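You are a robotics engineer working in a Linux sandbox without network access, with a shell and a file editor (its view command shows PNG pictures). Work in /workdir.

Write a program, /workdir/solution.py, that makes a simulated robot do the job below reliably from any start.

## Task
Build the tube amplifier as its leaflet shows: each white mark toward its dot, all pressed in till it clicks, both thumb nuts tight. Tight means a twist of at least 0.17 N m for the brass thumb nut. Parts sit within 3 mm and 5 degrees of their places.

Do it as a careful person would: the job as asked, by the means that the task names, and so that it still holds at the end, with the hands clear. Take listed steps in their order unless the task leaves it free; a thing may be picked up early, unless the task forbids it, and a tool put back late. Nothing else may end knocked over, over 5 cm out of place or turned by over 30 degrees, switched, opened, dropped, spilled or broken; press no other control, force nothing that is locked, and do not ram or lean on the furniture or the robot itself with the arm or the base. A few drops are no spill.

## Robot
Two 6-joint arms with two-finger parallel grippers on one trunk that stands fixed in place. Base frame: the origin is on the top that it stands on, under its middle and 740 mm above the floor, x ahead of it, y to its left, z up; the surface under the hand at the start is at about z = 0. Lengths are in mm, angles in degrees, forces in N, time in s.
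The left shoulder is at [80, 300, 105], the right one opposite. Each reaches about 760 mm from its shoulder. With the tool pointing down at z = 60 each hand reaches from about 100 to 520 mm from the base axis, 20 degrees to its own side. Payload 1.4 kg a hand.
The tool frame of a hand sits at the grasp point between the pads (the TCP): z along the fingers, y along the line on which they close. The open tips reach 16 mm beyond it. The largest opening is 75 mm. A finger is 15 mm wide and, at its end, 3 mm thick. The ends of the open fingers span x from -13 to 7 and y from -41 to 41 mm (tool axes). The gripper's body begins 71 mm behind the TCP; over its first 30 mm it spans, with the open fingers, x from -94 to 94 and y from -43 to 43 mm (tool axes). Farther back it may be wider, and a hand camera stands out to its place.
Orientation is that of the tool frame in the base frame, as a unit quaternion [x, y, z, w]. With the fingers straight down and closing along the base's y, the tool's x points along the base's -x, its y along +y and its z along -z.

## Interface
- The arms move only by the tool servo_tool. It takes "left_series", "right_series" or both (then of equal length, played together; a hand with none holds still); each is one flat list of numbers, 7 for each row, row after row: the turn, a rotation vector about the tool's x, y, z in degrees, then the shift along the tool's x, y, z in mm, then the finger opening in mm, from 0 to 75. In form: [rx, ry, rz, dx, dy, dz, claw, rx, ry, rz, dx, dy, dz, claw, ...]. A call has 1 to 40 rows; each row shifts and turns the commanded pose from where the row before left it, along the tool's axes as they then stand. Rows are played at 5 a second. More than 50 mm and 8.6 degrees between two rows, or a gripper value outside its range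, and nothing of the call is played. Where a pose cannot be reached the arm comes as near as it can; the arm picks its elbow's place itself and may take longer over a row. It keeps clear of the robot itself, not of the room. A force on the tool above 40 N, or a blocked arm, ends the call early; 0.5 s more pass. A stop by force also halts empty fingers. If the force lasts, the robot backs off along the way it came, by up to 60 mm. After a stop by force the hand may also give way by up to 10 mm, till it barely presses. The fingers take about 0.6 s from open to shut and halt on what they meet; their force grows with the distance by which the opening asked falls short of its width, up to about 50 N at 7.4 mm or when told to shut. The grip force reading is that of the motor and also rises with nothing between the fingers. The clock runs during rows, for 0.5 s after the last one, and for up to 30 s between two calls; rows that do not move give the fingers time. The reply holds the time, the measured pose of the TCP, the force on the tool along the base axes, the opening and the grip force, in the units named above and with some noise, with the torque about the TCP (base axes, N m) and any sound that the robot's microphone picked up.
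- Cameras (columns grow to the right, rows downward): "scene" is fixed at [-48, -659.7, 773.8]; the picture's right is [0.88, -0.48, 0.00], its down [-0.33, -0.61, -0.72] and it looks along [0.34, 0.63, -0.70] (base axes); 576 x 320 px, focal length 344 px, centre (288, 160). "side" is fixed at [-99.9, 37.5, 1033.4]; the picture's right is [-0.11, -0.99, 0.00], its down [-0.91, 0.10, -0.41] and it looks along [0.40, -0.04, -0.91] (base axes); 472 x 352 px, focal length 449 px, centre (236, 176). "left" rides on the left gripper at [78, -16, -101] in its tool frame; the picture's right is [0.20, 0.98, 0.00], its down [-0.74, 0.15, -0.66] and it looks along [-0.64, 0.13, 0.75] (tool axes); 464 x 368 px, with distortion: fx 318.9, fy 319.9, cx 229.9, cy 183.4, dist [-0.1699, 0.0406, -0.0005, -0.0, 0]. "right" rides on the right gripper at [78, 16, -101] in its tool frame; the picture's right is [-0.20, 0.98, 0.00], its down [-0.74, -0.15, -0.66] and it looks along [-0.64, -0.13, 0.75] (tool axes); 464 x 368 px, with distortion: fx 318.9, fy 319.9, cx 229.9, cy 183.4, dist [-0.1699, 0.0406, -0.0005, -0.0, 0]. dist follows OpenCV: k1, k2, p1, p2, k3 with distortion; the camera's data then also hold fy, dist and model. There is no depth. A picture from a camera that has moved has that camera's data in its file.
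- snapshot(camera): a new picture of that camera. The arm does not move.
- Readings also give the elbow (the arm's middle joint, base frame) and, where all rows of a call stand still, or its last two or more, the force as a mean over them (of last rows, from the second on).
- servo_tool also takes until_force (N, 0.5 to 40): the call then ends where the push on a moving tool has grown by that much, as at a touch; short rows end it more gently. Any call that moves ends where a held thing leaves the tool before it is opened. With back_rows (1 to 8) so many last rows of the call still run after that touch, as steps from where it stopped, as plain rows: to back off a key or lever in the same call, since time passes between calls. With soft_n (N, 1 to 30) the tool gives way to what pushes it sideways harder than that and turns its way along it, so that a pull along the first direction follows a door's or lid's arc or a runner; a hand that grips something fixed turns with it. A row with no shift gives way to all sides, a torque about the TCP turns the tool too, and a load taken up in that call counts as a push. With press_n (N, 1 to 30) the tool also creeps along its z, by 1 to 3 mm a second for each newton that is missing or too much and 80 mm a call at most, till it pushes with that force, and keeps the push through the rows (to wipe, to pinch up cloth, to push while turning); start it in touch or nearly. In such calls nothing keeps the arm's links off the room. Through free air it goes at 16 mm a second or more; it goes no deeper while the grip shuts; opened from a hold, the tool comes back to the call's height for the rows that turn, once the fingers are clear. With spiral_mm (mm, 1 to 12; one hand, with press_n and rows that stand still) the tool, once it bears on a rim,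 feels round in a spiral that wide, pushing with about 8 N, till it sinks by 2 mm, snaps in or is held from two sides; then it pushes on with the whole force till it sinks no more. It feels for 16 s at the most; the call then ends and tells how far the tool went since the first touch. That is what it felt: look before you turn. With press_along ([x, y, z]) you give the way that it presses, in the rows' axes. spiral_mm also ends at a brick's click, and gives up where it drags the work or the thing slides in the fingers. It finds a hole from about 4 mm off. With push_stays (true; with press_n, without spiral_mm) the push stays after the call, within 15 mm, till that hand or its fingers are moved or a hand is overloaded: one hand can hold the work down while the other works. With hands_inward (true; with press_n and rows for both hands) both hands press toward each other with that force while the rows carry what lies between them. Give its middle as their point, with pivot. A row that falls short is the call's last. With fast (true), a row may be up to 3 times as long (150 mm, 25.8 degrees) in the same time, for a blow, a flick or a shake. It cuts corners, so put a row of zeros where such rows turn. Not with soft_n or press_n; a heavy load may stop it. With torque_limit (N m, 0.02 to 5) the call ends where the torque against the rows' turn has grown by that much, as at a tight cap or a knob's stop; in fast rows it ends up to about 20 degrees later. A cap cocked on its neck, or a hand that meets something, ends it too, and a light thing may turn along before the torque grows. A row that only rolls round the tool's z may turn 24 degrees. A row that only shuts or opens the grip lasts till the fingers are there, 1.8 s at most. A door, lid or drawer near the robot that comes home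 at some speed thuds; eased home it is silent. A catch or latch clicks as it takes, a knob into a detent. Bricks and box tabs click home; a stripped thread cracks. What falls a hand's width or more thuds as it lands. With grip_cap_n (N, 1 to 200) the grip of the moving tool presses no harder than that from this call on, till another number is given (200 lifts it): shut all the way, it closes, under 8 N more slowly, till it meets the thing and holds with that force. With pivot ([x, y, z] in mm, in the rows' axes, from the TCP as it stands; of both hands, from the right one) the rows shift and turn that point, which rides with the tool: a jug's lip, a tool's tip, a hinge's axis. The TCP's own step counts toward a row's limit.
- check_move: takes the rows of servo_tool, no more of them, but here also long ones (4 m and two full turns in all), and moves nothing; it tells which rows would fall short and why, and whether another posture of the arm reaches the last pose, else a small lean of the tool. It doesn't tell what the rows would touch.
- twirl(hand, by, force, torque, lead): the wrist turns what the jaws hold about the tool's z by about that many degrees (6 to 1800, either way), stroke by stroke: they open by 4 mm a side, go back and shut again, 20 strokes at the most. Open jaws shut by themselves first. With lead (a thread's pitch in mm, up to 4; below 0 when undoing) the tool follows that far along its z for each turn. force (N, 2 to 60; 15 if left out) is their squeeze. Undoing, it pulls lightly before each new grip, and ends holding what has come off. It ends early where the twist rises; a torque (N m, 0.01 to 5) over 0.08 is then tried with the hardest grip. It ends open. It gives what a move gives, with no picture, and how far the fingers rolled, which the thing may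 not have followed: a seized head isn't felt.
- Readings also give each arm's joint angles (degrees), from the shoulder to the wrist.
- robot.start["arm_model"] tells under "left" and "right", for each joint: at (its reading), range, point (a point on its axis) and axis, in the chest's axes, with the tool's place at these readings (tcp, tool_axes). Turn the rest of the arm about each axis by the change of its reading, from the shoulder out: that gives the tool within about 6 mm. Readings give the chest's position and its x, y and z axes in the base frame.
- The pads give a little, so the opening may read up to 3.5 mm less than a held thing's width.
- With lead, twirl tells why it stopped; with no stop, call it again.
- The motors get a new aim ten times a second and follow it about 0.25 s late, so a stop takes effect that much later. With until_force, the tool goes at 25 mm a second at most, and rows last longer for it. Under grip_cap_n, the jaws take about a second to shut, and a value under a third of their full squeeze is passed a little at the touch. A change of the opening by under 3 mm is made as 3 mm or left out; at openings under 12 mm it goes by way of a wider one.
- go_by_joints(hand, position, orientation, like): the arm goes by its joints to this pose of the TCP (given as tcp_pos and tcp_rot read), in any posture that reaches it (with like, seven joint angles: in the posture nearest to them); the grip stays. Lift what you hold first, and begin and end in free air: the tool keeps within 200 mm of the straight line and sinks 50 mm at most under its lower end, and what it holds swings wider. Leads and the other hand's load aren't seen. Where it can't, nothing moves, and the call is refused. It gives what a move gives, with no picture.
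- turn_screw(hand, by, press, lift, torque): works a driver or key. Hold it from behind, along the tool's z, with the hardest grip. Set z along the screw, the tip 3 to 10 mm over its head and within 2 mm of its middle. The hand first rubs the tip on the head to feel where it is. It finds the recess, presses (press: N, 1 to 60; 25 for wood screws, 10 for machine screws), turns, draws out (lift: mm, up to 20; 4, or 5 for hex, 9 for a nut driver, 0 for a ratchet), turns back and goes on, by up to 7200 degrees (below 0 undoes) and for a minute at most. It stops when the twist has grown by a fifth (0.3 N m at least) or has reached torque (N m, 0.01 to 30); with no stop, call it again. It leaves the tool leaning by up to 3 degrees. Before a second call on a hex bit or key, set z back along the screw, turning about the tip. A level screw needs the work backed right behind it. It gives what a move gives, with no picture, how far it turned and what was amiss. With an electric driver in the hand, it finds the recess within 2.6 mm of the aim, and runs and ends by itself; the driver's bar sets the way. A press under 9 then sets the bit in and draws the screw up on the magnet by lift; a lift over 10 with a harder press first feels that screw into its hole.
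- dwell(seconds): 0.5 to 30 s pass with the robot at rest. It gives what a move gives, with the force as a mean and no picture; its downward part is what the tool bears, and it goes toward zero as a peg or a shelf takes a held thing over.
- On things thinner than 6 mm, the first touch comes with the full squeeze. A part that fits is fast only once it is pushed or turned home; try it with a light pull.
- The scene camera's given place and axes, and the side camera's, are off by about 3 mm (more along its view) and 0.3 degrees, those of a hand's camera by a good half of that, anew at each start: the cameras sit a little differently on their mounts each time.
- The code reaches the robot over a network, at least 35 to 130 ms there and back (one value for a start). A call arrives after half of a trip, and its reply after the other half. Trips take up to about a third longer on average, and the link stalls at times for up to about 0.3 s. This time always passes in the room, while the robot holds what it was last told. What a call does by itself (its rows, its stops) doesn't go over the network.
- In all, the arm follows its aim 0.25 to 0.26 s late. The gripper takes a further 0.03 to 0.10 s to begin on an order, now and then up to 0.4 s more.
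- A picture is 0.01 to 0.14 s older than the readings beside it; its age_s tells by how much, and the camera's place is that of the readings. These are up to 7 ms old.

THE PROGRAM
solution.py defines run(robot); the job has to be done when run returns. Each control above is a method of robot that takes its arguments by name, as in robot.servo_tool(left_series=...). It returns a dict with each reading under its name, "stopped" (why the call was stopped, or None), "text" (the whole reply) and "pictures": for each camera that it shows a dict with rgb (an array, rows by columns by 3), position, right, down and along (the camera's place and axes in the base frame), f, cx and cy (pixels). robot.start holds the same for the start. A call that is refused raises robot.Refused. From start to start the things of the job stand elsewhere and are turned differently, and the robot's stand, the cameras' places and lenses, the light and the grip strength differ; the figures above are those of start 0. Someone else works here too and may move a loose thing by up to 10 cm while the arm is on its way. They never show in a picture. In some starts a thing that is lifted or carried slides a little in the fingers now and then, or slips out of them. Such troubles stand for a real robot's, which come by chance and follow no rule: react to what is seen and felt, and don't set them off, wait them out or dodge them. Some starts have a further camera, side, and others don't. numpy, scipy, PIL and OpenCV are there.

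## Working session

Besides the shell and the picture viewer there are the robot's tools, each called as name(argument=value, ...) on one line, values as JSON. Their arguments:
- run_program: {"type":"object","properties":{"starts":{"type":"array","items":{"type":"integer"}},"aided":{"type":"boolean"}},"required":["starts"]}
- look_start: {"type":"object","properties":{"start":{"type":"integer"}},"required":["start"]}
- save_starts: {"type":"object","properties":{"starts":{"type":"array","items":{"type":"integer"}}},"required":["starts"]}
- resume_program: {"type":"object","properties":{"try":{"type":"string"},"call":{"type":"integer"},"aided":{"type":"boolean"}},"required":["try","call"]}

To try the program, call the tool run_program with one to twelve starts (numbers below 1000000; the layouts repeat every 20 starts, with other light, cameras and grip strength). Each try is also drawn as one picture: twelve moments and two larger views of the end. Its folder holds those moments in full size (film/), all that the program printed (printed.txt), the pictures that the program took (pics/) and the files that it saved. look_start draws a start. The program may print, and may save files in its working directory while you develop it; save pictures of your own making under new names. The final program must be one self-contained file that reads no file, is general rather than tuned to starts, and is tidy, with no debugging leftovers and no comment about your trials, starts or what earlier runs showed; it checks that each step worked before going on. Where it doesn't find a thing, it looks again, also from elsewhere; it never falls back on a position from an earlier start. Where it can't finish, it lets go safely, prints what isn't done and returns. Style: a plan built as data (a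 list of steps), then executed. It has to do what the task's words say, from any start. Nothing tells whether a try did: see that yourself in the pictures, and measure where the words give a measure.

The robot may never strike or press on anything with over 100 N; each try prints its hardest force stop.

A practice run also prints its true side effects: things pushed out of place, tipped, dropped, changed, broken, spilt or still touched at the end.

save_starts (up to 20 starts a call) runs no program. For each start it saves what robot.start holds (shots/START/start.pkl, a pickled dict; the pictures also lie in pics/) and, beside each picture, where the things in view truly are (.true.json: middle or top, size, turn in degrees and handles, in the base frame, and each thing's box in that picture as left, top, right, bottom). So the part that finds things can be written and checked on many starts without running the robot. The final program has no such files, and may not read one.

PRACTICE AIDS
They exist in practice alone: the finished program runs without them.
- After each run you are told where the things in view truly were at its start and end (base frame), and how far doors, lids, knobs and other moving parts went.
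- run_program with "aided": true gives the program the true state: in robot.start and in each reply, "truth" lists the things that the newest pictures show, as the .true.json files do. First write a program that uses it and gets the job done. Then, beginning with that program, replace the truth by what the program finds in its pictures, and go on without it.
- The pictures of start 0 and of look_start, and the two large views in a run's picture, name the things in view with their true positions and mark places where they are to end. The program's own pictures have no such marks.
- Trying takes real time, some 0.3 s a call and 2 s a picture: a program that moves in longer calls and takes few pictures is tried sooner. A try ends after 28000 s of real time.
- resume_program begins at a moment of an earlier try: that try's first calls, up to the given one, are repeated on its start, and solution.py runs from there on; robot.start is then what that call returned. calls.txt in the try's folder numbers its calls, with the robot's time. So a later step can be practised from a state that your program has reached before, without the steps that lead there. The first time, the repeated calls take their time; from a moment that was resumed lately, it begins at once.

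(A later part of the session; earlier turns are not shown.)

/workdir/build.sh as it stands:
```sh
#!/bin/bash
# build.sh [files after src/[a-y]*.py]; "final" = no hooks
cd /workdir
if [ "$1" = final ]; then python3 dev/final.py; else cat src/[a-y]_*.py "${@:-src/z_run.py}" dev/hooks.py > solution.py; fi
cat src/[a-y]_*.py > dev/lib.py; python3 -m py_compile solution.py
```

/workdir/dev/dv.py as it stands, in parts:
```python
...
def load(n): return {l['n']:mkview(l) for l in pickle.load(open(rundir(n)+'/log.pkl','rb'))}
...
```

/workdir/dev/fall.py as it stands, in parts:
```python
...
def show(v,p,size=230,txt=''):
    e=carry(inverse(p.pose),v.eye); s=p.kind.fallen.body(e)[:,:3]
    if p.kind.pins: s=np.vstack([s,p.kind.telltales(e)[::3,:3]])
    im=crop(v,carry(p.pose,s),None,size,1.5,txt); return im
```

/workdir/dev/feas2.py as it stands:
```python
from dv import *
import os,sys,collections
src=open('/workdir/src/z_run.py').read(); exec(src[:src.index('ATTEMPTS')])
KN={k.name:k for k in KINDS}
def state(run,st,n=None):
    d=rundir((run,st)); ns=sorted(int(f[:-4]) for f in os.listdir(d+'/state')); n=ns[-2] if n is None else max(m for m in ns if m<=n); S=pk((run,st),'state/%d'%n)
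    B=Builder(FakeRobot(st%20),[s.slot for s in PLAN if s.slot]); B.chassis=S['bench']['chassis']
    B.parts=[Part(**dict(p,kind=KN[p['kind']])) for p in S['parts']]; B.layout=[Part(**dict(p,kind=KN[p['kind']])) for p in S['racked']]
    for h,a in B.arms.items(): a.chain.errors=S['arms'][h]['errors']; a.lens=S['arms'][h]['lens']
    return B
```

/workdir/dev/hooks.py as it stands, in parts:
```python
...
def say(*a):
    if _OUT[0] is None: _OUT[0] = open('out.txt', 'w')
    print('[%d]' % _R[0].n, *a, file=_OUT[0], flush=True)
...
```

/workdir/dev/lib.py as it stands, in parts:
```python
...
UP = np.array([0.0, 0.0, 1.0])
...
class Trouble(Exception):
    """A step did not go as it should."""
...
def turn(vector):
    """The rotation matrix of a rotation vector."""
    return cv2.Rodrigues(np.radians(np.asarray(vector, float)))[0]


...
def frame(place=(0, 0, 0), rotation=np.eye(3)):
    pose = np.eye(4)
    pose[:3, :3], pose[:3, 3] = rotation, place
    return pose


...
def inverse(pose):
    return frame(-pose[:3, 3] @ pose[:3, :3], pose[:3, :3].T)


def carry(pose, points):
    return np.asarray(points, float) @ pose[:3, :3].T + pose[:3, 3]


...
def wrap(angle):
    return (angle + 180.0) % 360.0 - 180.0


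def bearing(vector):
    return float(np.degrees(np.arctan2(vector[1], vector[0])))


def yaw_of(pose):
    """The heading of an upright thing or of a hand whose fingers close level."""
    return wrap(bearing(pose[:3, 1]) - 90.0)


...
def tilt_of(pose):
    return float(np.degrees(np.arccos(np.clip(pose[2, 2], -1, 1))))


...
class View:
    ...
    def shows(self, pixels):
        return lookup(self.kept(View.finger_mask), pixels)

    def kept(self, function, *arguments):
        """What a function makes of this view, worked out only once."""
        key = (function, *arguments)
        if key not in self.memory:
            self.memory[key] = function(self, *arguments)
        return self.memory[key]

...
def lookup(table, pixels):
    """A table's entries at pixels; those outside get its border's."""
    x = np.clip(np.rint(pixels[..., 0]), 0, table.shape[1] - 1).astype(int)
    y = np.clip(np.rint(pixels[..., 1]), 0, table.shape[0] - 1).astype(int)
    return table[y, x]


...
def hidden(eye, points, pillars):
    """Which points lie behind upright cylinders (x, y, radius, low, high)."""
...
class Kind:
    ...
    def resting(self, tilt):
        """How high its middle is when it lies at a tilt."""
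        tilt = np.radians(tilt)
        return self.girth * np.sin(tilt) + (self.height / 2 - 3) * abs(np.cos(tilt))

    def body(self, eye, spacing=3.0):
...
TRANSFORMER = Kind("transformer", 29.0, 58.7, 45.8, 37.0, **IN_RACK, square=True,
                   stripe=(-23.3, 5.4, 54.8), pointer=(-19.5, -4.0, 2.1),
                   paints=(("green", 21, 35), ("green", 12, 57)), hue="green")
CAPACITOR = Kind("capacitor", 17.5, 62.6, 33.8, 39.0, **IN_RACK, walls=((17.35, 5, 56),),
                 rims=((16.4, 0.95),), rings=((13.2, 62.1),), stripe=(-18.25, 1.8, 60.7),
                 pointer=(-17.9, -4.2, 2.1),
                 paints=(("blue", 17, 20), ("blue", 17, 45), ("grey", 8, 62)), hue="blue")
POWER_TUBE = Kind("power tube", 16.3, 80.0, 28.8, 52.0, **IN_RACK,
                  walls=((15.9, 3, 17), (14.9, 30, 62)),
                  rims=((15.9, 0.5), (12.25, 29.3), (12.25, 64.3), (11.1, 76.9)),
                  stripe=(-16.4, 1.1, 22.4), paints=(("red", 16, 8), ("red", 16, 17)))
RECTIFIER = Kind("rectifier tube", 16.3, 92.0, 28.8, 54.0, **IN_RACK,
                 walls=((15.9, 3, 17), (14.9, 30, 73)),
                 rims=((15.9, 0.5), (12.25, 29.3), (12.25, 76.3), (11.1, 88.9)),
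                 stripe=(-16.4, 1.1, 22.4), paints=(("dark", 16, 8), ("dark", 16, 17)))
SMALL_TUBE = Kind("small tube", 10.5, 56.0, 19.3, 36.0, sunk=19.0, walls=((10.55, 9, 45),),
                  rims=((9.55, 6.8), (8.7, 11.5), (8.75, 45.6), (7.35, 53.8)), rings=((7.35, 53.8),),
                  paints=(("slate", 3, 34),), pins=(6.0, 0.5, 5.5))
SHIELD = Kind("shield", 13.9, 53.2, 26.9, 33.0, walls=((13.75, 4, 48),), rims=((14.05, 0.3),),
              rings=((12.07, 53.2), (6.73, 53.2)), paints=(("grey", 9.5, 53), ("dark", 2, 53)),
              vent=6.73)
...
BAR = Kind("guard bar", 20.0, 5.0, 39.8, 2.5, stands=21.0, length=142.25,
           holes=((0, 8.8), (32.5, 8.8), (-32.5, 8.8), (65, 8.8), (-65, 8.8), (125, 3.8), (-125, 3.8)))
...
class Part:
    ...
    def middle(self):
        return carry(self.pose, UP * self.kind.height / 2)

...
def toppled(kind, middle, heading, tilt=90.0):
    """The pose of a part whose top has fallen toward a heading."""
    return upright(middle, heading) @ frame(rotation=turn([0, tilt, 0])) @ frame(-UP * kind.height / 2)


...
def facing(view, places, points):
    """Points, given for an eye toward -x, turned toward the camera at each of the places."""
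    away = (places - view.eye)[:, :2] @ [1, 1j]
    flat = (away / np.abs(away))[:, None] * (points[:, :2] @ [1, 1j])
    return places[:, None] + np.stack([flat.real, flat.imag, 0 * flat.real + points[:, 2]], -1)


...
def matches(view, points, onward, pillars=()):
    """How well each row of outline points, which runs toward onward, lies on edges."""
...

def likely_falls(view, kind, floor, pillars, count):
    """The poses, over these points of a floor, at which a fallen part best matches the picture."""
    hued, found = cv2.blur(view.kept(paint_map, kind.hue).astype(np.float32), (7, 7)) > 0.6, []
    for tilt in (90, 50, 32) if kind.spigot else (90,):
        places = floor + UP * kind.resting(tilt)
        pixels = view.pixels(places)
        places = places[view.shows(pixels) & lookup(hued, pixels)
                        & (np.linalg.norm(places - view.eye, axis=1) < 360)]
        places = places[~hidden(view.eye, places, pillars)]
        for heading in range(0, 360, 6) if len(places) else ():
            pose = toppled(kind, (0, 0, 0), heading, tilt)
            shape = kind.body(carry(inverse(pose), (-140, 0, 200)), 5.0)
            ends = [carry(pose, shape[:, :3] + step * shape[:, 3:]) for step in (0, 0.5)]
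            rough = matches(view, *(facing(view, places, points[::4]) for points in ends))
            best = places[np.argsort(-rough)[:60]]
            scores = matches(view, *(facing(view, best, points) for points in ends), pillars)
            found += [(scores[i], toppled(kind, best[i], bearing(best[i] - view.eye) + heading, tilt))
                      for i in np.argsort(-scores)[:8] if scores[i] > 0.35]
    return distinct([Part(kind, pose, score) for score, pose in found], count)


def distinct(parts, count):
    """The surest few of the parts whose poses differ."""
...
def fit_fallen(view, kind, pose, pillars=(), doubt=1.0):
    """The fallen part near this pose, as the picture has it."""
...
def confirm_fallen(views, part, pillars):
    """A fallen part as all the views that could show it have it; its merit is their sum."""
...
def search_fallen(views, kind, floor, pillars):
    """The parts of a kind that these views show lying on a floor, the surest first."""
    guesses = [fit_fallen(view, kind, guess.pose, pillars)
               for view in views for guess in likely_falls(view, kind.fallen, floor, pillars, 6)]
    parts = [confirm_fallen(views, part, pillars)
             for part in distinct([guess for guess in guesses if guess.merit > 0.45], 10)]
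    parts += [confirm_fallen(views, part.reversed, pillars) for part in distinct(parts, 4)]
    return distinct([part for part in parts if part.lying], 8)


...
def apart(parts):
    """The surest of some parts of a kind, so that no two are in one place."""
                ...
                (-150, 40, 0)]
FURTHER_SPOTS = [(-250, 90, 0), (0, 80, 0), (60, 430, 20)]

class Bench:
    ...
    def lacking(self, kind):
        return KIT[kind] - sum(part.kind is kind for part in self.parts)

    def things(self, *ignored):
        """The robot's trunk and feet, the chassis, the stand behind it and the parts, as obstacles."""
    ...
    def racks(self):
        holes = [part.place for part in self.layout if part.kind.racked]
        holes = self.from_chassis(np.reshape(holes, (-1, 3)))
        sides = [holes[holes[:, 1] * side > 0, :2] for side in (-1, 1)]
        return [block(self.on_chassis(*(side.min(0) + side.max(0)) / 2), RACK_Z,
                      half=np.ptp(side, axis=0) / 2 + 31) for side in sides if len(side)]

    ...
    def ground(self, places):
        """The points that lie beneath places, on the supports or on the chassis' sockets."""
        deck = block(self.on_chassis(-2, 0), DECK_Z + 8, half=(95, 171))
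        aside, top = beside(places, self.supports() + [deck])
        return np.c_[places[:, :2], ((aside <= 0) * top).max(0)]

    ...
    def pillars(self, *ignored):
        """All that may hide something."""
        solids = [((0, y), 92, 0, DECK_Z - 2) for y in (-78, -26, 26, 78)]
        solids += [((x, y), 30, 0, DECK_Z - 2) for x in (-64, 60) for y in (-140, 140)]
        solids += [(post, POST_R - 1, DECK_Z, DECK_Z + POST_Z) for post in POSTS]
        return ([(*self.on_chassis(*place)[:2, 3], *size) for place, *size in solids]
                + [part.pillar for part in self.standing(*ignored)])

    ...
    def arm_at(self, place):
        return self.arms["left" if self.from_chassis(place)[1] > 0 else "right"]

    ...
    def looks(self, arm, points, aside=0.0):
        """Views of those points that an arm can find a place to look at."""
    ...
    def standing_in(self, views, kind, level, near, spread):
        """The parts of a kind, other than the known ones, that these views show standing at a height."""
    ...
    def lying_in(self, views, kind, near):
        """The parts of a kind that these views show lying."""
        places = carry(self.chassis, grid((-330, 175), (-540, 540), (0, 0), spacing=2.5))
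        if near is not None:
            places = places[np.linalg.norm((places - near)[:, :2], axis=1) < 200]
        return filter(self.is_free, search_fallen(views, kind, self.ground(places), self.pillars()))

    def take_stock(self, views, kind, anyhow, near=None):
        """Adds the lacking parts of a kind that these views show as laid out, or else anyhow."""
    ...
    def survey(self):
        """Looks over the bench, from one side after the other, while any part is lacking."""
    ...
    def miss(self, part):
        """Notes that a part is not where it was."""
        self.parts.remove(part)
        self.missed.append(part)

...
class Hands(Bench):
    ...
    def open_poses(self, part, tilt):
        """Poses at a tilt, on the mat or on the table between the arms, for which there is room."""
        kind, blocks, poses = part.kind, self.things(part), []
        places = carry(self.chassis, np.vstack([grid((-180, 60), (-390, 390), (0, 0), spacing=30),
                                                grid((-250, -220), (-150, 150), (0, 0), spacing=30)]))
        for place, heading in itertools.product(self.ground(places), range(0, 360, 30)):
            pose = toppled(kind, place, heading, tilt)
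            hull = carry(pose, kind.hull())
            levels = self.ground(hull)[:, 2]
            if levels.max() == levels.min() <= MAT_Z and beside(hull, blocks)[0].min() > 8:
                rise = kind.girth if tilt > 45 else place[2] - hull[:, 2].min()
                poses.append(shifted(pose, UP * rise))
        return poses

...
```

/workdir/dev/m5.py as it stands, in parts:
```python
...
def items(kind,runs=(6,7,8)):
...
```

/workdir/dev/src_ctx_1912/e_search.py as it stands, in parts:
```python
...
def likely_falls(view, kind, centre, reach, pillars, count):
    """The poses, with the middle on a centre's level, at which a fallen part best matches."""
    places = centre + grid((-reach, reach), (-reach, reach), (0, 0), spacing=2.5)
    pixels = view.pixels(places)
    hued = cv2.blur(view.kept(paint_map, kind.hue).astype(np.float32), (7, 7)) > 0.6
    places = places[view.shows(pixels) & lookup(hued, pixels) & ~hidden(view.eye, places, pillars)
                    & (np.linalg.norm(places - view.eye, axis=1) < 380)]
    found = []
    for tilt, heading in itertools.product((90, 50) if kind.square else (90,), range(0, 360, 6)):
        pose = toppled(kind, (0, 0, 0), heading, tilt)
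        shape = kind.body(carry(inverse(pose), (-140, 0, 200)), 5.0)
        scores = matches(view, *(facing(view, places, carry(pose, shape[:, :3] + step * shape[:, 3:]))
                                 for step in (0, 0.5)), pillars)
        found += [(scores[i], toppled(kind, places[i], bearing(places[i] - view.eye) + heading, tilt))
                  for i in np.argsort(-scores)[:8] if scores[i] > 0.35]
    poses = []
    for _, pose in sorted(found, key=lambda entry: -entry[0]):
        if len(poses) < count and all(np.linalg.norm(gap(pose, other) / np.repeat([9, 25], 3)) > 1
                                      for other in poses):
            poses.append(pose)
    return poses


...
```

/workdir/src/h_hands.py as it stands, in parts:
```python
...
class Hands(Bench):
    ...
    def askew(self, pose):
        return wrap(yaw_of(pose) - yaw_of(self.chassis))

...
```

```bash
cd /workdir; cp -r src dev/src_ctx_0030; ./p <<'E'
sub('e_search','''    hued, found = cv2.blur(view.kept(paint_map, kind.hue).astype(np.float32), (7, 7)) > 0.6, []
    for tilt in (90, 50, 32) if kind.spigot else (90,):
        places = floor + UP * kind.resting(tilt)
        pixels = view.pixels(places)
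        places = places[view.shows(pixels) & lookup(hued, pixels)
                        & (np.linalg.norm(places - view.eye, axis=1) < 360)]
        places = places[~hidden(view.eye, places, pillars)]
        for heading in range(0, 360, 6) if len(places) else ():
            pose = toppled(kind, (0, 0, 0), heading, tilt)
            shape = kind.body(carry(inverse(pose), (-140, 0, 200)), 5.0)
            ends = [carry(pose, shape[:, :3] + step * shape[:, 3:]) for step in (0, 0.5)]
            rough = matches(view, *(facing(view, places, points[::4]) for points in ends))
            best = places[np.argsort(-rough)[:60]]
            scores = matches(view, *(facing(view, best, points) for points in ends), pillars)
            found += [(scores[i], toppled(kind, best[i], bearing(best[i] - view.eye) + heading, tilt))
                      for i in np.argsort(-scores)[:8] if scores[i] > 0.35]
    return distinct([Part(kind, pose, score) for score, pose in found], count)
''','''    hued = cv2.blur(view.kept(paint_map, kind.hue).astype(np.float32), (7, 7)) > 0.6
    places, found = floor + UP * kind.resting(tilt), []
    pixels = view.pixels(places)
    places = places[view.shows(pixels) & lookup(hued, pixels)
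                    & (np.linalg.norm(places - view.eye, axis=1) < 360)]
    places = places[~hidden(view.eye, places, pillars)]
    for heading in range(0, 360, 6) if len(places) else ():
        pose = toppled(kind, (0, 0, 0), heading, tilt)
        shape = kind.body(carry(inverse(pose), (-140, 0, 200)), 5.0)
        ends = [carry(pose, shape[:, :3] + step * shape[:, 3:]) for step in (0, 0.5)]
        rough = matches(view, *(facing(view, places, points[::4]) for points in ends))
        best = places[np.argsort(-rough)[:60]]
        scores = matches(view, *(facing(view, best, points) for points in ends), pillars)
        found += [(scores[i], toppled(kind, best[i], bearing(best[i] - view.eye) + heading, tilt))
                  for i in np.argsort(-scores)[:8] if scores[i] > 0.35]
    return distinct([Part(kind, pose, score) for score, pose in found], count)
''')
sub('e_search','def likely_falls(view, kind, floor, pillars, count):\n    """The poses, over these points of a floor, at which a fallen part best matches the picture."""','def likely_falls(view, kind, tilt, floor, pillars, count):\n    """The poses at a tilt, over points of a floor, at which a part best matches the picture."""')
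sub('e_search','''    guesses = [fit_fallen(view, kind, guess.pose, pillars)
               for view in views for guess in likely_falls(view, kind.fallen, floor, pillars, 6)]
''','''    tilts = [(90, 6)] + [(50, 3), (32, 2)] * bool(kind.spigot)
    guesses = [fit_fallen(view, kind, guess.pose, pillars)
               for view, (tilt, count) in itertools.product(views, tilts)
               for guess in likely_falls(view, kind.fallen, tilt, floor, pillars, count)]
''')
sub('g_bench','FURTHER_SPOTS = [(-250, 90, 0), (0, 80, 0), (60, 430, 20)]','FURTHER_SPOTS = [(-250, 90, 0), (-210, 190, -20), (0, 80, 0), (60, 430, 20)]')
sub('h_hands','kind, blocks, poses = part.kind, self.things(part), []\n        places = carry(self.chassis, np.vstack','kind, blocks, poses = part.kind, self.things(part) + self.racks(), []\n        places = carry(self.chassis, np.vstack')
E
./build.sh; cd dev; cat dv.py | head -80
```

```text
import pickle, glob, sys, time
from lib import *
import lib; lib.say=lambda *a:None
np.set_printoptions(suppress=True,linewidth=220,precision=2)
PIC=dict(f=318.9,fy=319.9,cx=229.9,cy=183.4,dist=[-0.1699,0.0406,-0.0005,0,0],right=[1,0,0],down=[0,1,0],along=[0,0,1],position=[0,0,0])
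def rundir(n): return sorted(glob.glob('/workdir/runs/%03d_start%s'%(n if isinstance(n,tuple) else (int(n),'*'))))[0]
def pk(n,f): return pickle.load(open(rundir(n)+'/'+f+'.pkl','rb'))
def mkview(l):
    v=View(dict(PIC,rgb=l['rgb'] if l['rgb'].ndim==3 else cv2.imdecode(l['rgb'],1)))
    for k in('n','hand','joints','opening','reading','mount','pose','truth','notes'): setattr(v,k,l[k])
    return v
def load(n): return {l['n']:mkview(l) for l in pickle.load(open(rundir(n)+'/log.pkl','rb'))}
def big(v,s=2): return cv2.resize(np.ascontiguousarray(v.rgb[::-1,::-1,::-1]),None,fx=s,fy=s,interpolation=cv2.INTER_CUBIC)
def dots(im,px,col=(0,255,255),r=1):
    s=im.shape[1]/464
    for u in px: cv2.circle(im,(int(((463.5-u[0])*s-.5)*16),int(((367.5-u[1])*s-.5)*16)),int(16*r),col,-1,cv2.LINE_AA,4)
    return im
def label(im,t): cv2.putText(im,str(t),(3,14),0,.5,(0,255,255),1); return im
def sheet(ims,cols,out='/workdir/v/a.png'):
    H=max(i.shape[0] for i in ims); W=max(i.shape[1] for i in ims)
    ims=[cv2.copyMakeBorder(i,0,H-i.shape[0],0,W-i.shape[1],0) for i in ims]
    while len(ims)%cols: ims.append(ims[0]*0)
    cv2.imwrite(out,np.vstack([np.hstack(ims[r:r+cols]) for r in range(0,len(ims),cols)]))
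class FakeRobot:
    Refused=KeyError
    def __init__(s,n=0): s.start=pickle.load(open(f'/workdir/shots/{n}/start.pkl','rb'))
def shape_fit(items, outline, p0, free=None, reaches=(4,3,2,1.5,1.5), pose_spread=None, prior=None, verbose=True):
    """items: list of [view, pose, group]; outline(p, eye) -> Nx6 in thing frame; p0 dict. pose_spread: 6 sigmas per group (None = fixed)."""
    from scipy.optimize import least_squares
    p=dict(p0); free=list(free or p0); groups=sorted({it[2] for it in items}) if pose_spread is not None else []
    x=np.r_[[p[k] for k in free],np.zeros(6*len(groups))]; x0=x.copy()
    def unpack(x): return dict(p,**dict(zip(free,x))),{g:x[len(free)+6*i:len(free)+6*i+6] for i,g in enumerate(groups)}
    def shape(q,d,it):
        P=nudged(it[1],d[it[2]]) if groups else it[1]
        s=outline(q,carry(inverse(P),it[0].eye)); return carry(P,s[:,:3]),s[:,3:]@P[:3,:3].T
    for reach in reaches:
        q,d=unpack(x); obs=[]
        for it in items:
            v=it[0]; pts,tan=shape(q,d,it); seen=v.shows(v.pixels(pts))
            if len(it)>3: seen&=~hidden(v.eye,pts,it[3])
            f,nrm,st=v.edges(pts,tan,reach); obs.append((f,nrm,np.clip(st-.3,0,1)*seen,pts))
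        def res(x,raw=False):
            q,d=unpack(x); out=[]
            for it,(f,nrm,w,p0_) in zip(items,obs):
                pts=shape(q,d,it)[0]
                if len(pts)!=len(f): pts=p0_
                m=((it[0].pixels(pts)-f)*nrm).sum(1); c=.25*reach; out.append(m if raw else np.sign(m)*c*np.sqrt(np.log1p((m/c)**2)*w))
            if raw: return out
            pr=[(x[i]-x0[i])/(prior or {}).get(k,5) for i,k in enumerate(free)]
            return np.concatenate(out+[np.array(pr)*.3]+[d[g]/pose_spread*.3 for g in groups])
        r=least_squares(res,x,x_scale='jac',max_nfev=12); x=r.x
    q,d=unpack(x); raw=res(x,True); good=[(abs(m)<1)&(o[2]>.2) for m,o in zip(raw,obs)]
    cov=np.linalg.pinv(r.jac.T@r.jac)*.09
    if verbose: print({k:(round(float(q[k]),2),round(float(np.sqrt(cov[i,i])),2)) for i,k in enumerate(free)},'rms %.2f'%np.sqrt(np.mean(np.concatenate([m[g] for m,g in zip(raw,good)])**2)),'good %.2f'%(sum(g.sum() for g in good)/sum(len(g) for g in good)))
    return q,d,[shape(q,d,it)[0] for it in items],good
def crop(v,pts,good=None,size=300,pad=1.25,txt=None):
    px=v.pixels(pts); c=(px.min(0)+px.max(0))/2; h=max(12,(px.max(0)-px.min(0)).max()*pad/2); s=size/2/h
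    M=np.array([[-s,0,size/2+s*c[0]],[0,-s,size/2+s*c[1]]]); im=cv2.warpAffine(np.ascontiguousarray(v.rgb[...,::-1]),M,(size,size),flags=cv2.INTER_CUBIC)
    for i,u in enumerate(px@M[:,:2].T+M[:,2]):
        if good is not False: cv2.circle(im,(int(u[0]*16),int(u[1]*16)),20,(0,255,0) if good is None or good[i] else (255,0,255),-1,cv2.LINE_AA,4)
    return label(im,v.n if txt is None else txt)
def N(c,r,n,mid=0,half=180):
    t=np.radians(mid+half*(2*(np.arange(n)+.5)/n-1)); x,y=np.cos(t),np.sin(t); return np.c_[c[0]+r*x,c[1]+r*y,c[2]+0*t,-y,x,0*t]
def NR(e,c,r,n,half=80): return N(c,r,n,bearing(e[:2]-np.array(c[:2])),half)
def FR(e,c,r,n,half=80): return N(c,r,n,bearing(e[:2]-np.array(c[:2]))+180,half)
def L(a,b,n):
    a,b=np.array(a,float),np.array(b,float); return np.c_[a+(b-a)*((np.arange(n)+.5)/n)[:,None],np.tile((b-a)/np.linalg.norm(b-a),(n,1))]
def FL(e,c,r,lo,hi,n):
    c=np.array(c[:2],float); t=e[:2]-c; h=np.degrees(np.arccos(min(1,r/np.linalg.norm(t)))); S=[np.r_[c,0]+turn(UP*(bearing(t)+s*h))[:,0]*r for s in(-1,1)]
    return np.vstack([L(s+UP*lo,s+UP*hi,n) for s in S])
def chassis_views(run,ns=None,covered=()):
    V=load(run); C=pickle.load(open(rundir(run)+'/cal.pkl','rb'))[0]; out=[]
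    for n,v in V.items():
        if ns and n not in ns: continue
        f=find_chassis(v) if n<28 else fit_outline(v,C,lambda e:chassis_outline(e,covered),[2,2,1.5,.4,.4,.5],(8,5,3,2),(),(DOTS,white_dots(v)))
        if f and f.count>50: out.append([v,f.pose,n])
    return out
NOM={TRANSFORMER:[(420,348,17),(420,-333,22)],CAPACITOR:[(420,273,3),(420,-408,8)],POWER_TUBE:[(420,198,-11),(420,-258,-6)],RECTIFIER:[(345,-258,27)],SMALL_TUBE:[(345,198,0),(345,273,0),(345,-333,0)],SHIELD:[(265,273,0),(265,198,0),(265,-333,0)],KNOB:[(265,348,-25),(265,-408,-20)],NUT:[(265,-258,0),(205,-258,0)]}
def nominal(C): return [Part(k,C@upright([x-357,y+30,k.stands[0]-61],w)) for k,l in NOM.items() for x,y,w in l]
def survey(st,run=19):
```

```bash
cd /workdir/dev; cat > t_find.py <<'E'
from feas2 import *
import lib
lib.say=lambda *a:print(*a,flush=True) if 'stock' in a[0] else None
CASES={'6016a':(6016,256,300,RECTIFIER),'6017':(6017,83,125,TRANSFORMER),'6018':(6018,328,372,CAPACITOR),'6019':(6019,375,415,POWER_TUBE),'6020':(6020,83,125,TRANSFORMER),'6022':(6022,217,262,POWER_TUBE),'6023':(6023,284,326,RECTIFIER),'6016b':(6016,520,562,RECTIFIER),'6021':(6021,227,270,SMALL_TUBE),'6014':(6014,576,620,SHIELD)}
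for c in sys.argv[1:]:
    st,a,b,k=CASES[c]; V=load((46,st)); B=state(46,st,a)
    views=[v for n,v in V.items() if a<n<=b and 'looks' in v.notes['where']]
    B.parts=[Part(KN[n],p,1,True,f) for n,p,f in views[0].notes['parts']]
    T=[(t['name'][:10],np.round(t['centre']).tolist(),t['tilt']) for v in views for t in v.truth or [] if t['tilt']>15]
    print(c,k.name,len(views),'lacking',B.lacking(k),'true',list({t[0]:t for t in T}.values())); t=time.time()
    B.take_stock(views,k,True); print('   %.0fs'%(time.time()-t),flush=True)
E
(OMP_NUM_THREADS=1 python3 t_find.py 6016a 6017 6018 6019 6020 > /tmp/f1.txt 2>&1 &  OMP_NUM_THREADS=1 python3 t_find.py 6022 6023 6016b 6021 6014 > /tmp/f2.txt 2>&1; wait); cat /tmp/f1.txt /tmp/f2.txt | cut -c1-260
```

```text
6016a rectifier tube 20 lacking 1 true [('black-base', [159.0, -199.0, 22.0], 101)]
  stock rectifier tube [([153.0, -203.0, 19.0], 98, np.float64(0.18)), ([298.0, -26.0, 108.0], 52, np.float64(-0.34)), ([430.0, 222.0, 62.0], 50, -0.35), ([432.0, 329.0, 63.0], 51, -0.35)]
   102s
6017 transformer 19 lacking 1 true [('output tra', [396.0, 46.0, 91.0], 90)]
  stock transformer [([454.0, 234.0, 47.0], 130, np.float64(0.13)), ([464.0, -286.0, 34.0], 55, np.float64(0.08)), ([444.0, 313.0, 36.0], 91, np.float64(-0.1)), ([479.0, -387.0, 32.0], 39, np.float64(-0.19))]
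   45s
6018 capacitor 20 lacking 1 true [('can capaci', [509.0, -366.0, 38.0], 180), ('small tube', [292.0, 253.0, 20.0], 90)]
  stock capacitor [([503.0, -366.0, 38.0], 36, np.float64(0.04)), ([253.0, 236.0, 38.0], 30, -0.35)]
   39s
6019 power tube 18 lacking 1 true [('red-based ', [452.0, 197.0, 60.0], 46)]
  stock power tube [([467.0, 197.0, 66.0], 0, 0.28), ([386.0, 187.0, 64.0], 52, -0.35), ([415.0, 189.0, 44.0], 87, -0.35), ([456.0, 168.0, 41.0], 94, -0.35)]
   69s
6020 transformer 20 lacking 1 true [('output tra', [434.0, 208.0, 56.0], 61), ('red-based ', [452.0, 158.0, 39.0], 90)]
  stock transformer [([466.0, -285.0, 31.0], 51, np.float64(0.14)), ([508.0, 487.0, 34.0], 136, np.float64(-0.12)), ([434.0, 235.0, 45.0], 82, np.float64(-0.16))]
   38s
6022 power tube 21 lacking 1 true [('red-based ', [312.0, 69.0, 75.0], 92)]
  stock power tube [([302.0, 62.0, 83.0], 88, np.float64(-0.09)), ([363.0, -192.0, 109.0], 151, -0.35)]
   73s
6023 rectifier tube 19 lacking 1 true [('black-base', [174.0, -245.0, 24.0], 94)]
  stock rectifier tube [([323.0, 21.0, 134.0], 0, 0.1), ([168.0, -244.0, 23.0], 89, np.float64(-0.11)), ([292.0, -36.0, 109.0], 52, -0.35), ([249.0, 319.0, 53.0], 31, -0.35)]
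   96s
6016b rectifier tube 19 lacking 1 true [('black-base', [256.0, -316.0, 25.0], 92), ('tube shiel', [196.0, -357.0, 23.0], 90)]
  stock rectifier tube [([252.0, -311.0, 26.0], 91, np.float64(-0.12)), ([296.0, -34.0, 107.0], 55, -0.35), ([248.0, -387.0, 54.0], 35, -0.35), ([273.0, -144.0, 112.0], 54, -0.35)]
   95s
6021 small tube 20 lacking 1 true [('can capaci', [369.0, -371.0, 43.0], 90), ('small tube', [338.0, -328.0, 38.0], 35)]
  stock small tube [([302.0, -135.0, 106.0], 0, 0.21), ([-73.0, -195.0, 37.0], 0, 0.19), ([330.0, -63.0, 104.0], 0, 0.17), ([328.0, -326.0, 37.0], 0, 0.14)]
   33s
6014 shield 21 lacking 1 true [('tube shiel', [116.0, 238.0, 14.0], 90)]
  stock shield [([71.0, -221.0, 17.0], 97, -0.09), ([479.0, -226.0, 14.0], 91, -0.22), ([285.0, 45.0, 85.0], 94, -0.35), ([115.0, 239.0, 14.0], 88, -0.35)]
   32s
```

```bash
cd /workdir; ./p <<'E'
cut('g_bench','    def take_stock(self','    def survey(self):','''    def look_closely(self, part):
        """A fallen part as close looks from three sides have it; None if it does not show."""
        along = wrap(2 * self.askew(part.pose @ frame(rotation=turn([0, -90, 0])))) / 2
        views = [view for aside in (0, 50, -50) for view in self.looks(
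            self.arm_at(part.middle), [part.middle], wrap(2 * (along + aside)) / 2)]
        seen = [confirm_fallen(views, guess, self.pillars(part)) for guess in (part, part.reversed)]
        say('NOTE fallen', part.kind.name, len(views), [(other.middle.round().tolist(), round(bearing(other.pose[:3, 2])), round(tilt_of(other.pose)), round(float(other.merit), 2)) for other in [part] + seen])
        seen = max(seen, key=lambda other: other.merit)
        return seen if seen.lying and seen.merit > 0.17 * len(views) else None

    def take_stock(self, views, kind, anyhow, near=None):
        """Adds the lacking parts of a kind that these views show as laid out, or else anyhow."""
        found = [replace(part, merit=part.merit - 0.1 * (level != kind.stands))
                 for level in (kind.levels if anyhow else [kind.stands])
                 for part in self.standing_in(views, kind, level, near, 4 if anyhow else 7)]
        if anyhow and kind is not BAR:
            found += [replace(part, merit=part.merit - 0.35)
                      for part in self.lying_in(views, kind, near)]
        found = sorted(apart(found), key=lambda part: -part.merit - 0.35 * part.lying)
        say('  stock', kind.name, [(part.middle.round().tolist(), round(tilt_of(part.pose)), round(float(part.merit), 2)) for part in found[:4]])
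        for part in found[:self.lacking(kind) + 3]:
            if self.lacking(kind) and part.merit > (-0.34 if part.lying else 0.2):
                self.parts += filter(None, [self.look_closely(part) if part.lying else part])

''')
sub('g_bench','''        along = wrap(2 * self.askew(part.pose @ frame(rotation=turn([0, -90, 0])))) / 2
''','''        along = bearing(part.pose[:3, 2]) - yaw_of(self.chassis)
''')
cut('h_hands','''        arm, along = self.arm_at(part.middle), wrap(2 * (bearing''','''        flat = self.ground(seen.middle''','''        seen = self.look_closely(part)
        if seen is None:
            self.miss(part)
            raise Trouble("the fallen %s is not where it was" % part.kind.name)
''')
E
./build.sh; grep -n "def stand_up" -A18 src/h_hands.py; cat src/j_nuts.py
```

```text
257:    def stand_up(self, part):
258-        """Takes a close look at a fallen part, and stands it up or lays it ready for that."""
259-        seen = self.look_closely(part)
260-        if seen is None:
261-            self.miss(part)
262-            raise Trouble("the fallen %s is not where it was" % part.kind.name)
263-        flat = self.ground(seen.middle[None])[0] + UP * part.kind.girth
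264-        level = abs(tilt_of(seen.pose) - 90) < 8 and abs(flat[2] - seen.middle[2]) < 5
265-        part.pose = toppled(part.kind, flat, bearing(seen.pose[:3, 2])) if level else seen.pose
266-        way = self.way_up(part)
267-        way = way if way.arm else self.make_room(part)
268-        self.pick(way)
269-        self.set_down(way.arm, way.goal)
270-        if way.part is part and tilt_of(way.goal) < 45:
271-            part.pose = upright(self.ground(way.goal[None, :3, 3])[0] + UP * part.kind.spigot, yaw_of(way.goal))
272-
273-    def find_mark(self, part):
274-        """Looks round a part for its mark; one that does not show is taken to be at its back."""
275-        for aside in (0, 60, -60):
# ---------------------------------------------------------------- the thumb nuts

# The twists in N m at which a stroke ends, and to which a nut is then wound: 0.17 and a margin.
SNUG, TIGHT = 0.26, 0.31


def sweep(arm, hand):
    """The longest run of yaws, clockwise, for which an arm reaches the pose hand(yaw)."""
    runs = itertools.groupby(range(150, -151, -5), lambda yaw: arm.chain.reaches(hand(yaw), 3.0))
    return max((list(run) for reached, run in runs if reached), key=len, default=[])


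def turning_lean(arm, nut):
    """The least lean with which a hand can swing well round a nut at this pose."""
    return max(range(28, 45, 4),
               key=lambda lean: min(21, len(sweep(arm, lambda yaw: nut @ grasp_of(NUT, yaw, lean)))))


def swing(arm, hand, yaws, **options):
    """Swings the hand round the nut, keeping what its aim is off the first pose."""
    off = gap(arm.as_read(hand(yaws[0])), arm.aim)
    steps = np.linspace(yaws[0], yaws[-1], int(abs(yaws[0] - yaws[-1]) / 8.2) + 2)
    arm.play([nudged(arm.as_read(hand(yaw)), off) for yaw in steps[1:]], **options)


def wind(arm, hand, yaws, twist):
    """Turns the gripped nut slowly till it resists with this twist. Tells whether it did."""
    twists = [0.0]
    for yaw in np.arange(yaws[0], yaws[-1], -2.5):
        swing(arm, hand, [yaw, yaw - 2.5], rest=3)
        twists.append(arm.read("wrist_torque")[2])
        if np.mean(twists[-2:]) >= twist or len(twists) > 24 and max(twists) < 0.6 * twist:
            break
    say('  wound', round(twist, 2), np.array(twists) * 100)
    return np.mean(twists[-2:]) >= twist


class Builder(Guard):
    """Screws the thumb nuts on, and gets out of trouble.

    The wrist can't stand over a post, so it swings round it.
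    """

    def start_nut(self, arm, slot):
        """Sets the held nut on its stud and turns it, till a light pull shows that it has caught."""
        def hand(yaw, rise):
            spin = yaw - yaw_of(inverse(arm.hold))
            return post @ upright((x, y, BAR.height + rise), spin) @ inverse(arm.hold)

        post, x, y = self.on_chassis(*slot.place, POST_Z), 0, 0
        yaws = sweep(arm, lambda yaw: hand(yaw, 16))
        if len(yaws) < 8:
            raise Trouble("the %s hand has no room to turn the nut" % arm.name)
        self.travel(arm, hand(yaws[3], 25))
        for x, y, _ in TRIES:
            for rise in (16, 10):
                view = arm.look()
                self.sight_held(arm, view)
                end = sight_end(arm, view, post, [3, 3, 1, 0.3, 0.3, 0.5],
                                [Part(NUT, view.tool @ arm.hold).pillar])
                post = post if end is None else upright(end[:3, 3], yaw_of(post))
                arm.move(hand(yaws[0], rise), step=6)
                arm.settle(hand(yaws[0], rise), 1.0, 3)
            self.lower(arm, hand(yaws[0], 0) @ arm.hold, 5.0)
            swing(arm, lambda yaw: hand(yaw, 6), yaws)
            if not arm.gives():
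                arm.nudge(UP * -9, step=4)
                return
            arm.move(hand(yaws[-1], 16), step=4)
            swing(arm, lambda yaw: hand(yaw, 16), yaws[::-1])
        raise Trouble("the %s does not catch" % slot)

    def tighten(self, arm, nut, slot):
        """Turns a nut that has caught, stroke by stroke, till it is down and tight."""
        def hand(yaw):
            grasp = grasp_of(NUT, yaw, lean) @ frame((0, -arm.middle, 0))
            return upright(nut.place, yaw_of(self.chassis)) @ grasp

        lean = turning_lean(arm, upright(nut.place, yaw_of(self.chassis)))
        yaws, frictions, snug = sweep(arm, hand), [0.05], False
        if len(yaws) < 8:
            raise Trouble("the %s hand has no room to turn the nut" % arm.name)
        if np.linalg.norm(gap(arm.pose, hand(yaws[0]))[:3]) > 22:
            arm.claw = NUT.width + 16
            self.travel(arm, shifted(hand(yaws[len(yaws) // 2]), UP * 22))
            self.sight_part(arm.look(), nut, 8)
        for count in range(int(4000 / (yaws[0] - yaws[-1])) + 10):
            arm.fingers(NUT.width + 16, 2)
            now = yaw_of(arm.pose) - yaw_of(self.chassis)
            back = np.linspace(now, yaws[0], int(abs(now - yaws[0]) / 7.5) + 2)
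            arm.move(*map(hand, back), swing=8.3, rest=1)
            if count % 3 == 0 or snug:
                self.sight_part(arm.look(), nut, 5)
                say('  nut', count, gap(self.on_chassis(*slot.place, slot.seat), nut.pose)[:3], nut_truth(nut.place))
            arm.settle(hand(yaws[0]), 2.0, 2)
            arm.fingers(0, 3)
            if abs(arm.opening - NUT.width) > 3:
                if not self.sight_part(arm.look(), nut, 8):
                    self.miss(nut)
                raise Trouble("the fingers missed the %s" % slot)
            if snug:
                if wind(arm, hand, yaws, TIGHT + max(0.0, np.median(frictions))):
                    return
                snug = False
                continue
            try:
                swing(arm, hand, yaws, torque_limit=SNUG)
                frictions.append(arm.read("wrist_torque")[2])
            except Stopped:
                snug = True
                say('  stop', count, yaws[0] - yaw_of(arm.pose) + yaw_of(self.chassis))
        raise Trouble("the %s does not get tight" % slot)

    def fit_nut(self, slot):
        """Screws a nut on, and looks whether it has come down on the bar."""
        home = self.on_chassis(*slot.place, slot.seat)
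        arm = self.arm_at(home[:3, 3])
        if not self.part_in(slot):
            nut = self.fetch(slot, 20, turning_lean(arm, shifted(home, UP * 16))).part
            self.start_nut(arm, slot)
            nut.pose, nut.fitted = upright((arm.pose @ arm.hold)[:3, 3]), True
            arm.part = arm.hold = None
            save_state(self, 'caught')
        nut = self.part_in(slot)
        self.tighten(arm, nut, slot)
        arm.fingers(NUT.width + 16, 2)
        self.draw_back(arm, 25)
        view, post = arm.look(), self.on_chassis(*slot.place, POST_Z)
        self.sight_part(view, nut, 5)
        end = sight_end(arm, view, post, [3, 3, 1, 0.3, 0.3, 0.5], [nut.pillar])
        say('RESULT', slot, gap(home, nut.pose)[:3], gap(post if end is None else end, nut.pose)[:3] - UP * 5, nut_truth(nut.place))
        if gap(post if end is None else end, nut.pose)[2] > BAR.height + 3.5:
            raise Trouble("the %s has not come down on the bar" % slot)

    def release(self, arm):
        """Puts a held part back where it was; one that has gone into a slot stays there."""
        part, pose = arm.part, arm.pose @ arm.hold
        for slot in self.slots:
            home = self.on_chassis(*slot.place, slot.seat)
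            miss = gap(home, pose)
            depth = slot.rim + slot.over + 10 - miss[2]
            if slot.kind is not part.kind or np.linalg.norm(miss[:2]) > 6 or depth < 0:
                continue
            if part.kind is NUT and not arm.gives():
                arm.nudge(UP * -9, step=4)
                home = arm.pose @ arm.hold
            elif part.kind is NUT or miss[2] > slot.rim - 4:
                self.draw_back(arm, depth)
                break
            part.fitted = True
            return self.let_go(arm, home)
        return self.set_down(arm, part.pose)

    def recover(self):
        """Empties the hands and takes them up into free air."""
        self.shunned += [self.attempted] + [arm.pose for arm in self.arms.values()]
        for arm in self.arms.values():
            part = arm.part
            if part and abs(arm.opening - part.kind.width) > 3:
                pose, arm.part, arm.hold = arm.pose @ arm.hold, None, None
                if part in self.standing() and not part.fitted:
                    part.pose = pose
                    self.miss(part)
        for arm in self.arms.values():
            if not arm.part and clearance(carry(arm.pose, hand_and_load(arm)), self.blocks()) < 15:
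                arm.fingers(max(arm.opening + 12, arm.claw))
                self.draw_back(arm, 35)
        holding = [arm for arm in self.arms.values() if arm.part]
        if holding and holding[0].part.kind is BAR and holding[0].part.fitted:
            self.leave_bar(holding)
        elif holding and holding[0].part.kind is BAR:
            self.put_bar_back(holding[0].part, holding)
        elif holding:
            self.release(holding[0])

    def look_again(self):
        """Brings up to date what has turned out not to be where it was."""
        if self.doubted:
            self.follow_chassis()
            self.doubted = False
        self.gather()

    def withdraw(self):
        for arm in self.arms.values():
            self.park(arm)
```

```bash
cd /workdir; cat src/i_guard.py
```

```text
# ---------------------------------------------------------------- the guard bar

def stud_outline(eye):
    """The edges of a post, from the top of its stud."""
    axis, shoulder = np.zeros(2), POST_Z - STUD_Z
    return np.vstack([flanks(eye, axis, POST_R, -45, shoulder - 2, 2.0),
                      near_rim(eye, UP * shoulder, POST_R, 130, 1.5),
                      flanks(eye, axis, STUD_R - 0.1, shoulder + 1, -2, 1.2),
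                      far_rim(eye, np.zeros(3), STUD_R - 0.9, 80, 0.8)])


def end_outline(eye, side):
    """The edges of one end of the bar, from the hole at that end."""
    hole, half = POSTS[0][1], BAR.radius
    shape, tip = BAR.body(eye, 2.0), side * (BAR.length - hole)
    shapes = [shape[shape[:, 1] * side > 20] - [0, side * hole, 0, 0, 0, 0]]
    if (eye[1] - tip) * side > 10:
        shapes.append(stroke((-half, tip, 0.2), (half, tip, 0.2), 2.0))
    if eye[0] < -half - 10:
        shapes.append(stroke((-half, tip, 0.2), (-half, -side * 60, 0.2), 5.0))
    return np.vstack(shapes)


def end_of(arm):
    """The frame of the bar's hole on an arm's side, and of the post for it."""
    return frame((0, arm.side * POSTS[0][1], 0))


def sight_end(arm, view, end, spread, pillars=()):
    """The frame of the bar's hole on an arm's side as its view has it, near a known one; or None."""
    fit = max((fit_outline(view, end @ frame((x, y, 0)), lambda eye: end_outline(eye, arm.side),
                           spread, (12, 8, 5, 3, 2), pillars, prior=end)
               for x, y in ((0, 0), (4, 4), (4, -4), (-4, 4), (-4, -4))), key=lambda fit: fit.count)
    say('  end', arm.name, view.n, fit.count, round(fit.support, 2), gap(end, fit.pose))
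    return fit.pose if fit.support > 0.55 and fit.count > 30 else None


def sight_stud(view, post, pillars):
    """A post's pose at its shoulder as a view has it, near a known one; or None."""
    stud = post @ frame(UP * (STUD_Z - POST_Z))
    fit = max((fit_outline(view, shifted(stud, aside * view.pose[:3, 0]), stud_outline,
                           [2, 2, 0.7, 0.2, 0.2, 0.1], (8, 5, 3, 2), pillars, prior=stud)
               for aside in (0, 2.5, -2.5, 5, -5)), key=lambda fit: fit.count)
    say('  post', view.hand, view.n, fit.count, round(fit.support, 2), gap(stud, fit.pose))
    return fit.pose @ frame(UP * (POST_Z - STUD_Z)) if fit.support > 0.6 else None


class Guard(Fitter):
    """Lays the guard bar on its posts, with a hand at each end."""

    def together(self, goals, step=12.0):
        """Takes hands to true poses at once."""
        moves = {arm: (arm.aim, arm.as_read(goal)) for arm, goal in goals.items()}
        count = max(len(between(*move, step, 4.0)) for move in moves.values())
        self.link.play({arm: [nudged(start, gap(start, end) * (i + 1) / count) for i in range(count)]
                        for arm, (start, end) in moves.items()}, 1)

    def nudge_bar(self, steps, rest=0):
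        """Commands the bar through steps about its middle, each from where it is now."""
        middle = frame(np.mean([(arm.pose @ arm.hold)[:3, 3] for arm in self.arms.values()], 0))
        self.link.play({arm: [nudged(middle, step) @ inverse(middle) @ arm.aim for step in steps]
                        for arm in self.arms.values()}, rest)

    def bar_misses(self, homes):
        """How far each hole lies from its home."""
        return np.array([gap(home, arm.pose @ arm.hold @ end_of(arm)) for arm, home in homes.items()])

    def bar_step(self, misses):
        """The step about the bar's middle that makes up for the misses of its two holes."""
        along, (left, right) = self.chassis[:3, 1], misses[:, :3]
        swing = np.degrees(np.cross(along, left - right) / (2 * POSTS[0][1]))
        return -np.r_[(left + right) / 2, swing + along * (misses[:, 3:].mean(0) @ along)]

    def bar_grasp(self, arm, bar):
        """A hand's pose in the frame of the bar's hole, with which it also gets to the post."""
        end, post = bar.pose @ end_of(arm), self.on_chassis(0, 0, POST_Z) @ end_of(arm)
        lift = 8.5 if bar.place[2] < BAR.stands - 6 else 0.0
        for inward, lean in itertools.product((47, 35, 60), (30, 34, 26, 38, 22)):
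            grasp = frame((0, -inward * arm.side, lift)) @ grasp_of(BAR, -90 * arm.side, lean)
            if all(arm.chain.reaches(shifted(pose, UP * rise) @ grasp, 1.5)
                   for pose, rise in ((end, 0), (end, 40), (post, 19))):
                return grasp
        raise Trouble("the %s hand can't take the guard bar" % arm.name)

    def pick_bar(self, bar):
        if abs(wrap(yaw_of(bar.pose) - yaw_of(self.chassis))) > 90:
            bar.pose = bar.pose @ upright((0, 0, 0), 180)
        ends = {arm: bar.pose @ end_of(arm) for arm in self.arms.values()}
        grasps = {arm: self.bar_grasp(arm, bar) @ frame((0, -arm.middle, 0)) for arm in ends}

        def over(arm, rise):
            return upright(ends[arm][:3, 3] + UP * rise, yaw_of(ends[arm])) @ grasps[arm]

        for arm in ends:
            arm.claw = 62.0
            self.travel(arm, over(arm, 40))
        for rise in (18, 0):
            for arm in ends:
                ends[arm] = sight_end(arm, arm.look(), ends[arm], [3, 3, 3, 1.2, 1.2, 1.2])
                if ends[arm] is None:
                    self.miss(bar)
                    raise Trouble("the guard bar is not where it was")
            self.together({arm: over(arm, rise) for arm in ends}, 8.0)
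        for arm in ends:
            arm.settle(over(arm, 0), 1.0, 3)
        self.grip_bar(ends, 0.0)
        if any(abs(arm.opening - BAR.width) > 3 for arm in ends):
            raise Trouble("the fingers missed the guard bar")
        for arm, end in ends.items():
            arm.part, arm.hold = bar, inverse(arm.pose) @ end @ inverse(end_of(arm))
        self.nudge_bar([np.r_[0, 0, rise, 0, 0, 0] for rise in range(5, 41, 5)])
        self.sight_bar()

    def grip_bar(self, arms, opening):
        for arm in arms:
            arm.claw = opening
        self.link.play({arm: [] for arm in arms}, 4)

    def sight_bar(self):
        """Brings the bar's pose in both hands up to date, and gives their views."""
        views = {}
        for arm in self.arms.values():
            view = views[arm] = arm.look()
            end = sight_end(arm, view, view.tool @ arm.hold @ end_of(arm), [2, 2, 2, 0.8, 0.8, 0.8])
            if end is None or abs(arm.opening - BAR.width) > 3:
                raise Trouble("the guard bar is not as it was in the %s hand" % arm.name)
            arm.hold = inverse(view.tool) @ end @ inverse(end_of(arm))
        return views

    def sight_posts(self, homes):
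        """Brings up to date where the bar's holes belong."""
        for arm, view in self.sight_bar().items():
            x, y, z = (view.tool @ arm.hold @ end_of(arm))[:3, 3]
            post = sight_stud(view, homes[arm], [(x, y, BAR.radius - 1, z, z + BAR.height)])
            homes[arm] = homes[arm] if post is None else post

    def bar_to(self, homes, offset, step=12.0):
        self.together({arm: home @ frame(offset) @ inverse(arm.hold @ end_of(arm))
                       for arm, home in homes.items()}, step)

    def settle_bar(self, homes, rise, within=0.7, tries=4):
        for _ in range(tries):
            misses = self.bar_misses(homes) - [0, 0, rise, 0, 0, 0]
            say('  misses', misses.ravel())
            if np.abs(misses[:, :3]).max() < within:
                break
            self.nudge_bar([0.7 * self.bar_step(misses)])

    def lower_bar(self, homes):
        """Lets the bar down in small steps, its holes over their homes. Tells if it got there."""
        for asked in np.arange(13, -4, -2.0):
            misses = self.bar_misses(homes)
            if misses[:, 2].max() > asked + 8:
                break
            self.nudge_bar([self.bar_step(misses * [0.6, 0.6, 0, 0, 0, 0] + [0, 0, 2, 0, 0, 0])])
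            say('  down', asked, self.bar_misses(homes).ravel(), *[arm.read('contact_force') for arm in homes])
        self.sight_bar()
        return self.bar_misses(homes)[:, 2].max() < 3

    def leave_bar(self, arms):
        self.grip_bar(arms, 60.0)
        for arm in arms:
            arm.part = arm.hold = None
        self.together({arm: shifted(arm.pose, UP * 25) for arm in arms}, 8.0)

    def put_bar_back(self, bar, arms):
        """Lays the bar where it was taken from, with the hands that still hold it."""
        x, _, z = self.from_chassis((arms[0].pose @ arms[0].hold)[:3, 3])
        homes = {arm: bar.pose @ end_of(arm) for arm in arms}
        if x > -110 and z > 40:
            for ahead in (x, -100):
                self.bar_to({arm: self.on_chassis(0, 0, POST_Z) @ end_of(arm) for arm in arms},
                            (ahead, 0, 22), 8.0)
            self.bar_to(homes, (0, 0, 124))
        for rise, step in ((15, 10.0), (-1, 3.0)):
            self.bar_to(homes, (0, 0, rise), step)
        self.leave_bar(arms)

    def lay_bar(self, bar):
        self.pick_bar(bar)
        save_state(self, 'bar picked')
        homes = {arm: self.on_chassis(0, 0, POST_Z) @ end_of(arm) for arm in self.arms.values()}
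        self.nudge_bar([np.r_[0, 0, rise, 0, 0, 0] for rise in range(12, 85, 12)])
        self.bar_to(homes, (-100, 0, 24))
        self.sight_bar()
        self.bar_to(homes, (-37, 0, 19))
        self.sight_posts(homes)
        self.bar_to(homes, (0, 0, 19), 6.0)
        for x, y in ((0, 0), (0, 0), (0, 1.5), (0, -1.5), (1.5, 0), (-1.5, 0), (0, 3), (0, -3)):
            self.sight_posts(homes)
            targets = {arm: home @ frame((x, y, 0)) for arm, home in homes.items()}
            self.settle_bar(targets, 15)
            if self.lower_bar(targets):
                bar.pose, bar.fitted = self.on_chassis(0, 0, POST_Z), True
                self.leave_bar(list(homes))
                return
            back_up = self.bar_step(self.bar_misses(homes) - [0, 0, 20, 0, 0, 0])
            self.nudge_bar([back_up * share for share in (0.25, 0.5, 0.75, 1.0)], 1)
        raise Trouble("the guard bar does not go on its posts")

    def fit_bar(self, slot):
        """Lays the bar on its posts, and looks whether both its ends lie there."""
        if not self.part_in(slot):
            self.lay_bar(self.parts_for(slot)[0])
        for arm in self.arms.values():
            post = self.on_chassis(0, 0, POST_Z) @ end_of(arm)
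            views = itertools.chain([arm.look()], self.looks(arm, [post[:3, 3]]))
            ends = (sight_end(arm, view, post, [3, 3, 3, 0.8, 0.8, 0.8]) for view in views)
            if not any(end is not None and abs(gap(post, end)[2]) < 6 for end in ends):
                raise Trouble("the guard bar does not lie on its %s post" % arm.name)
```

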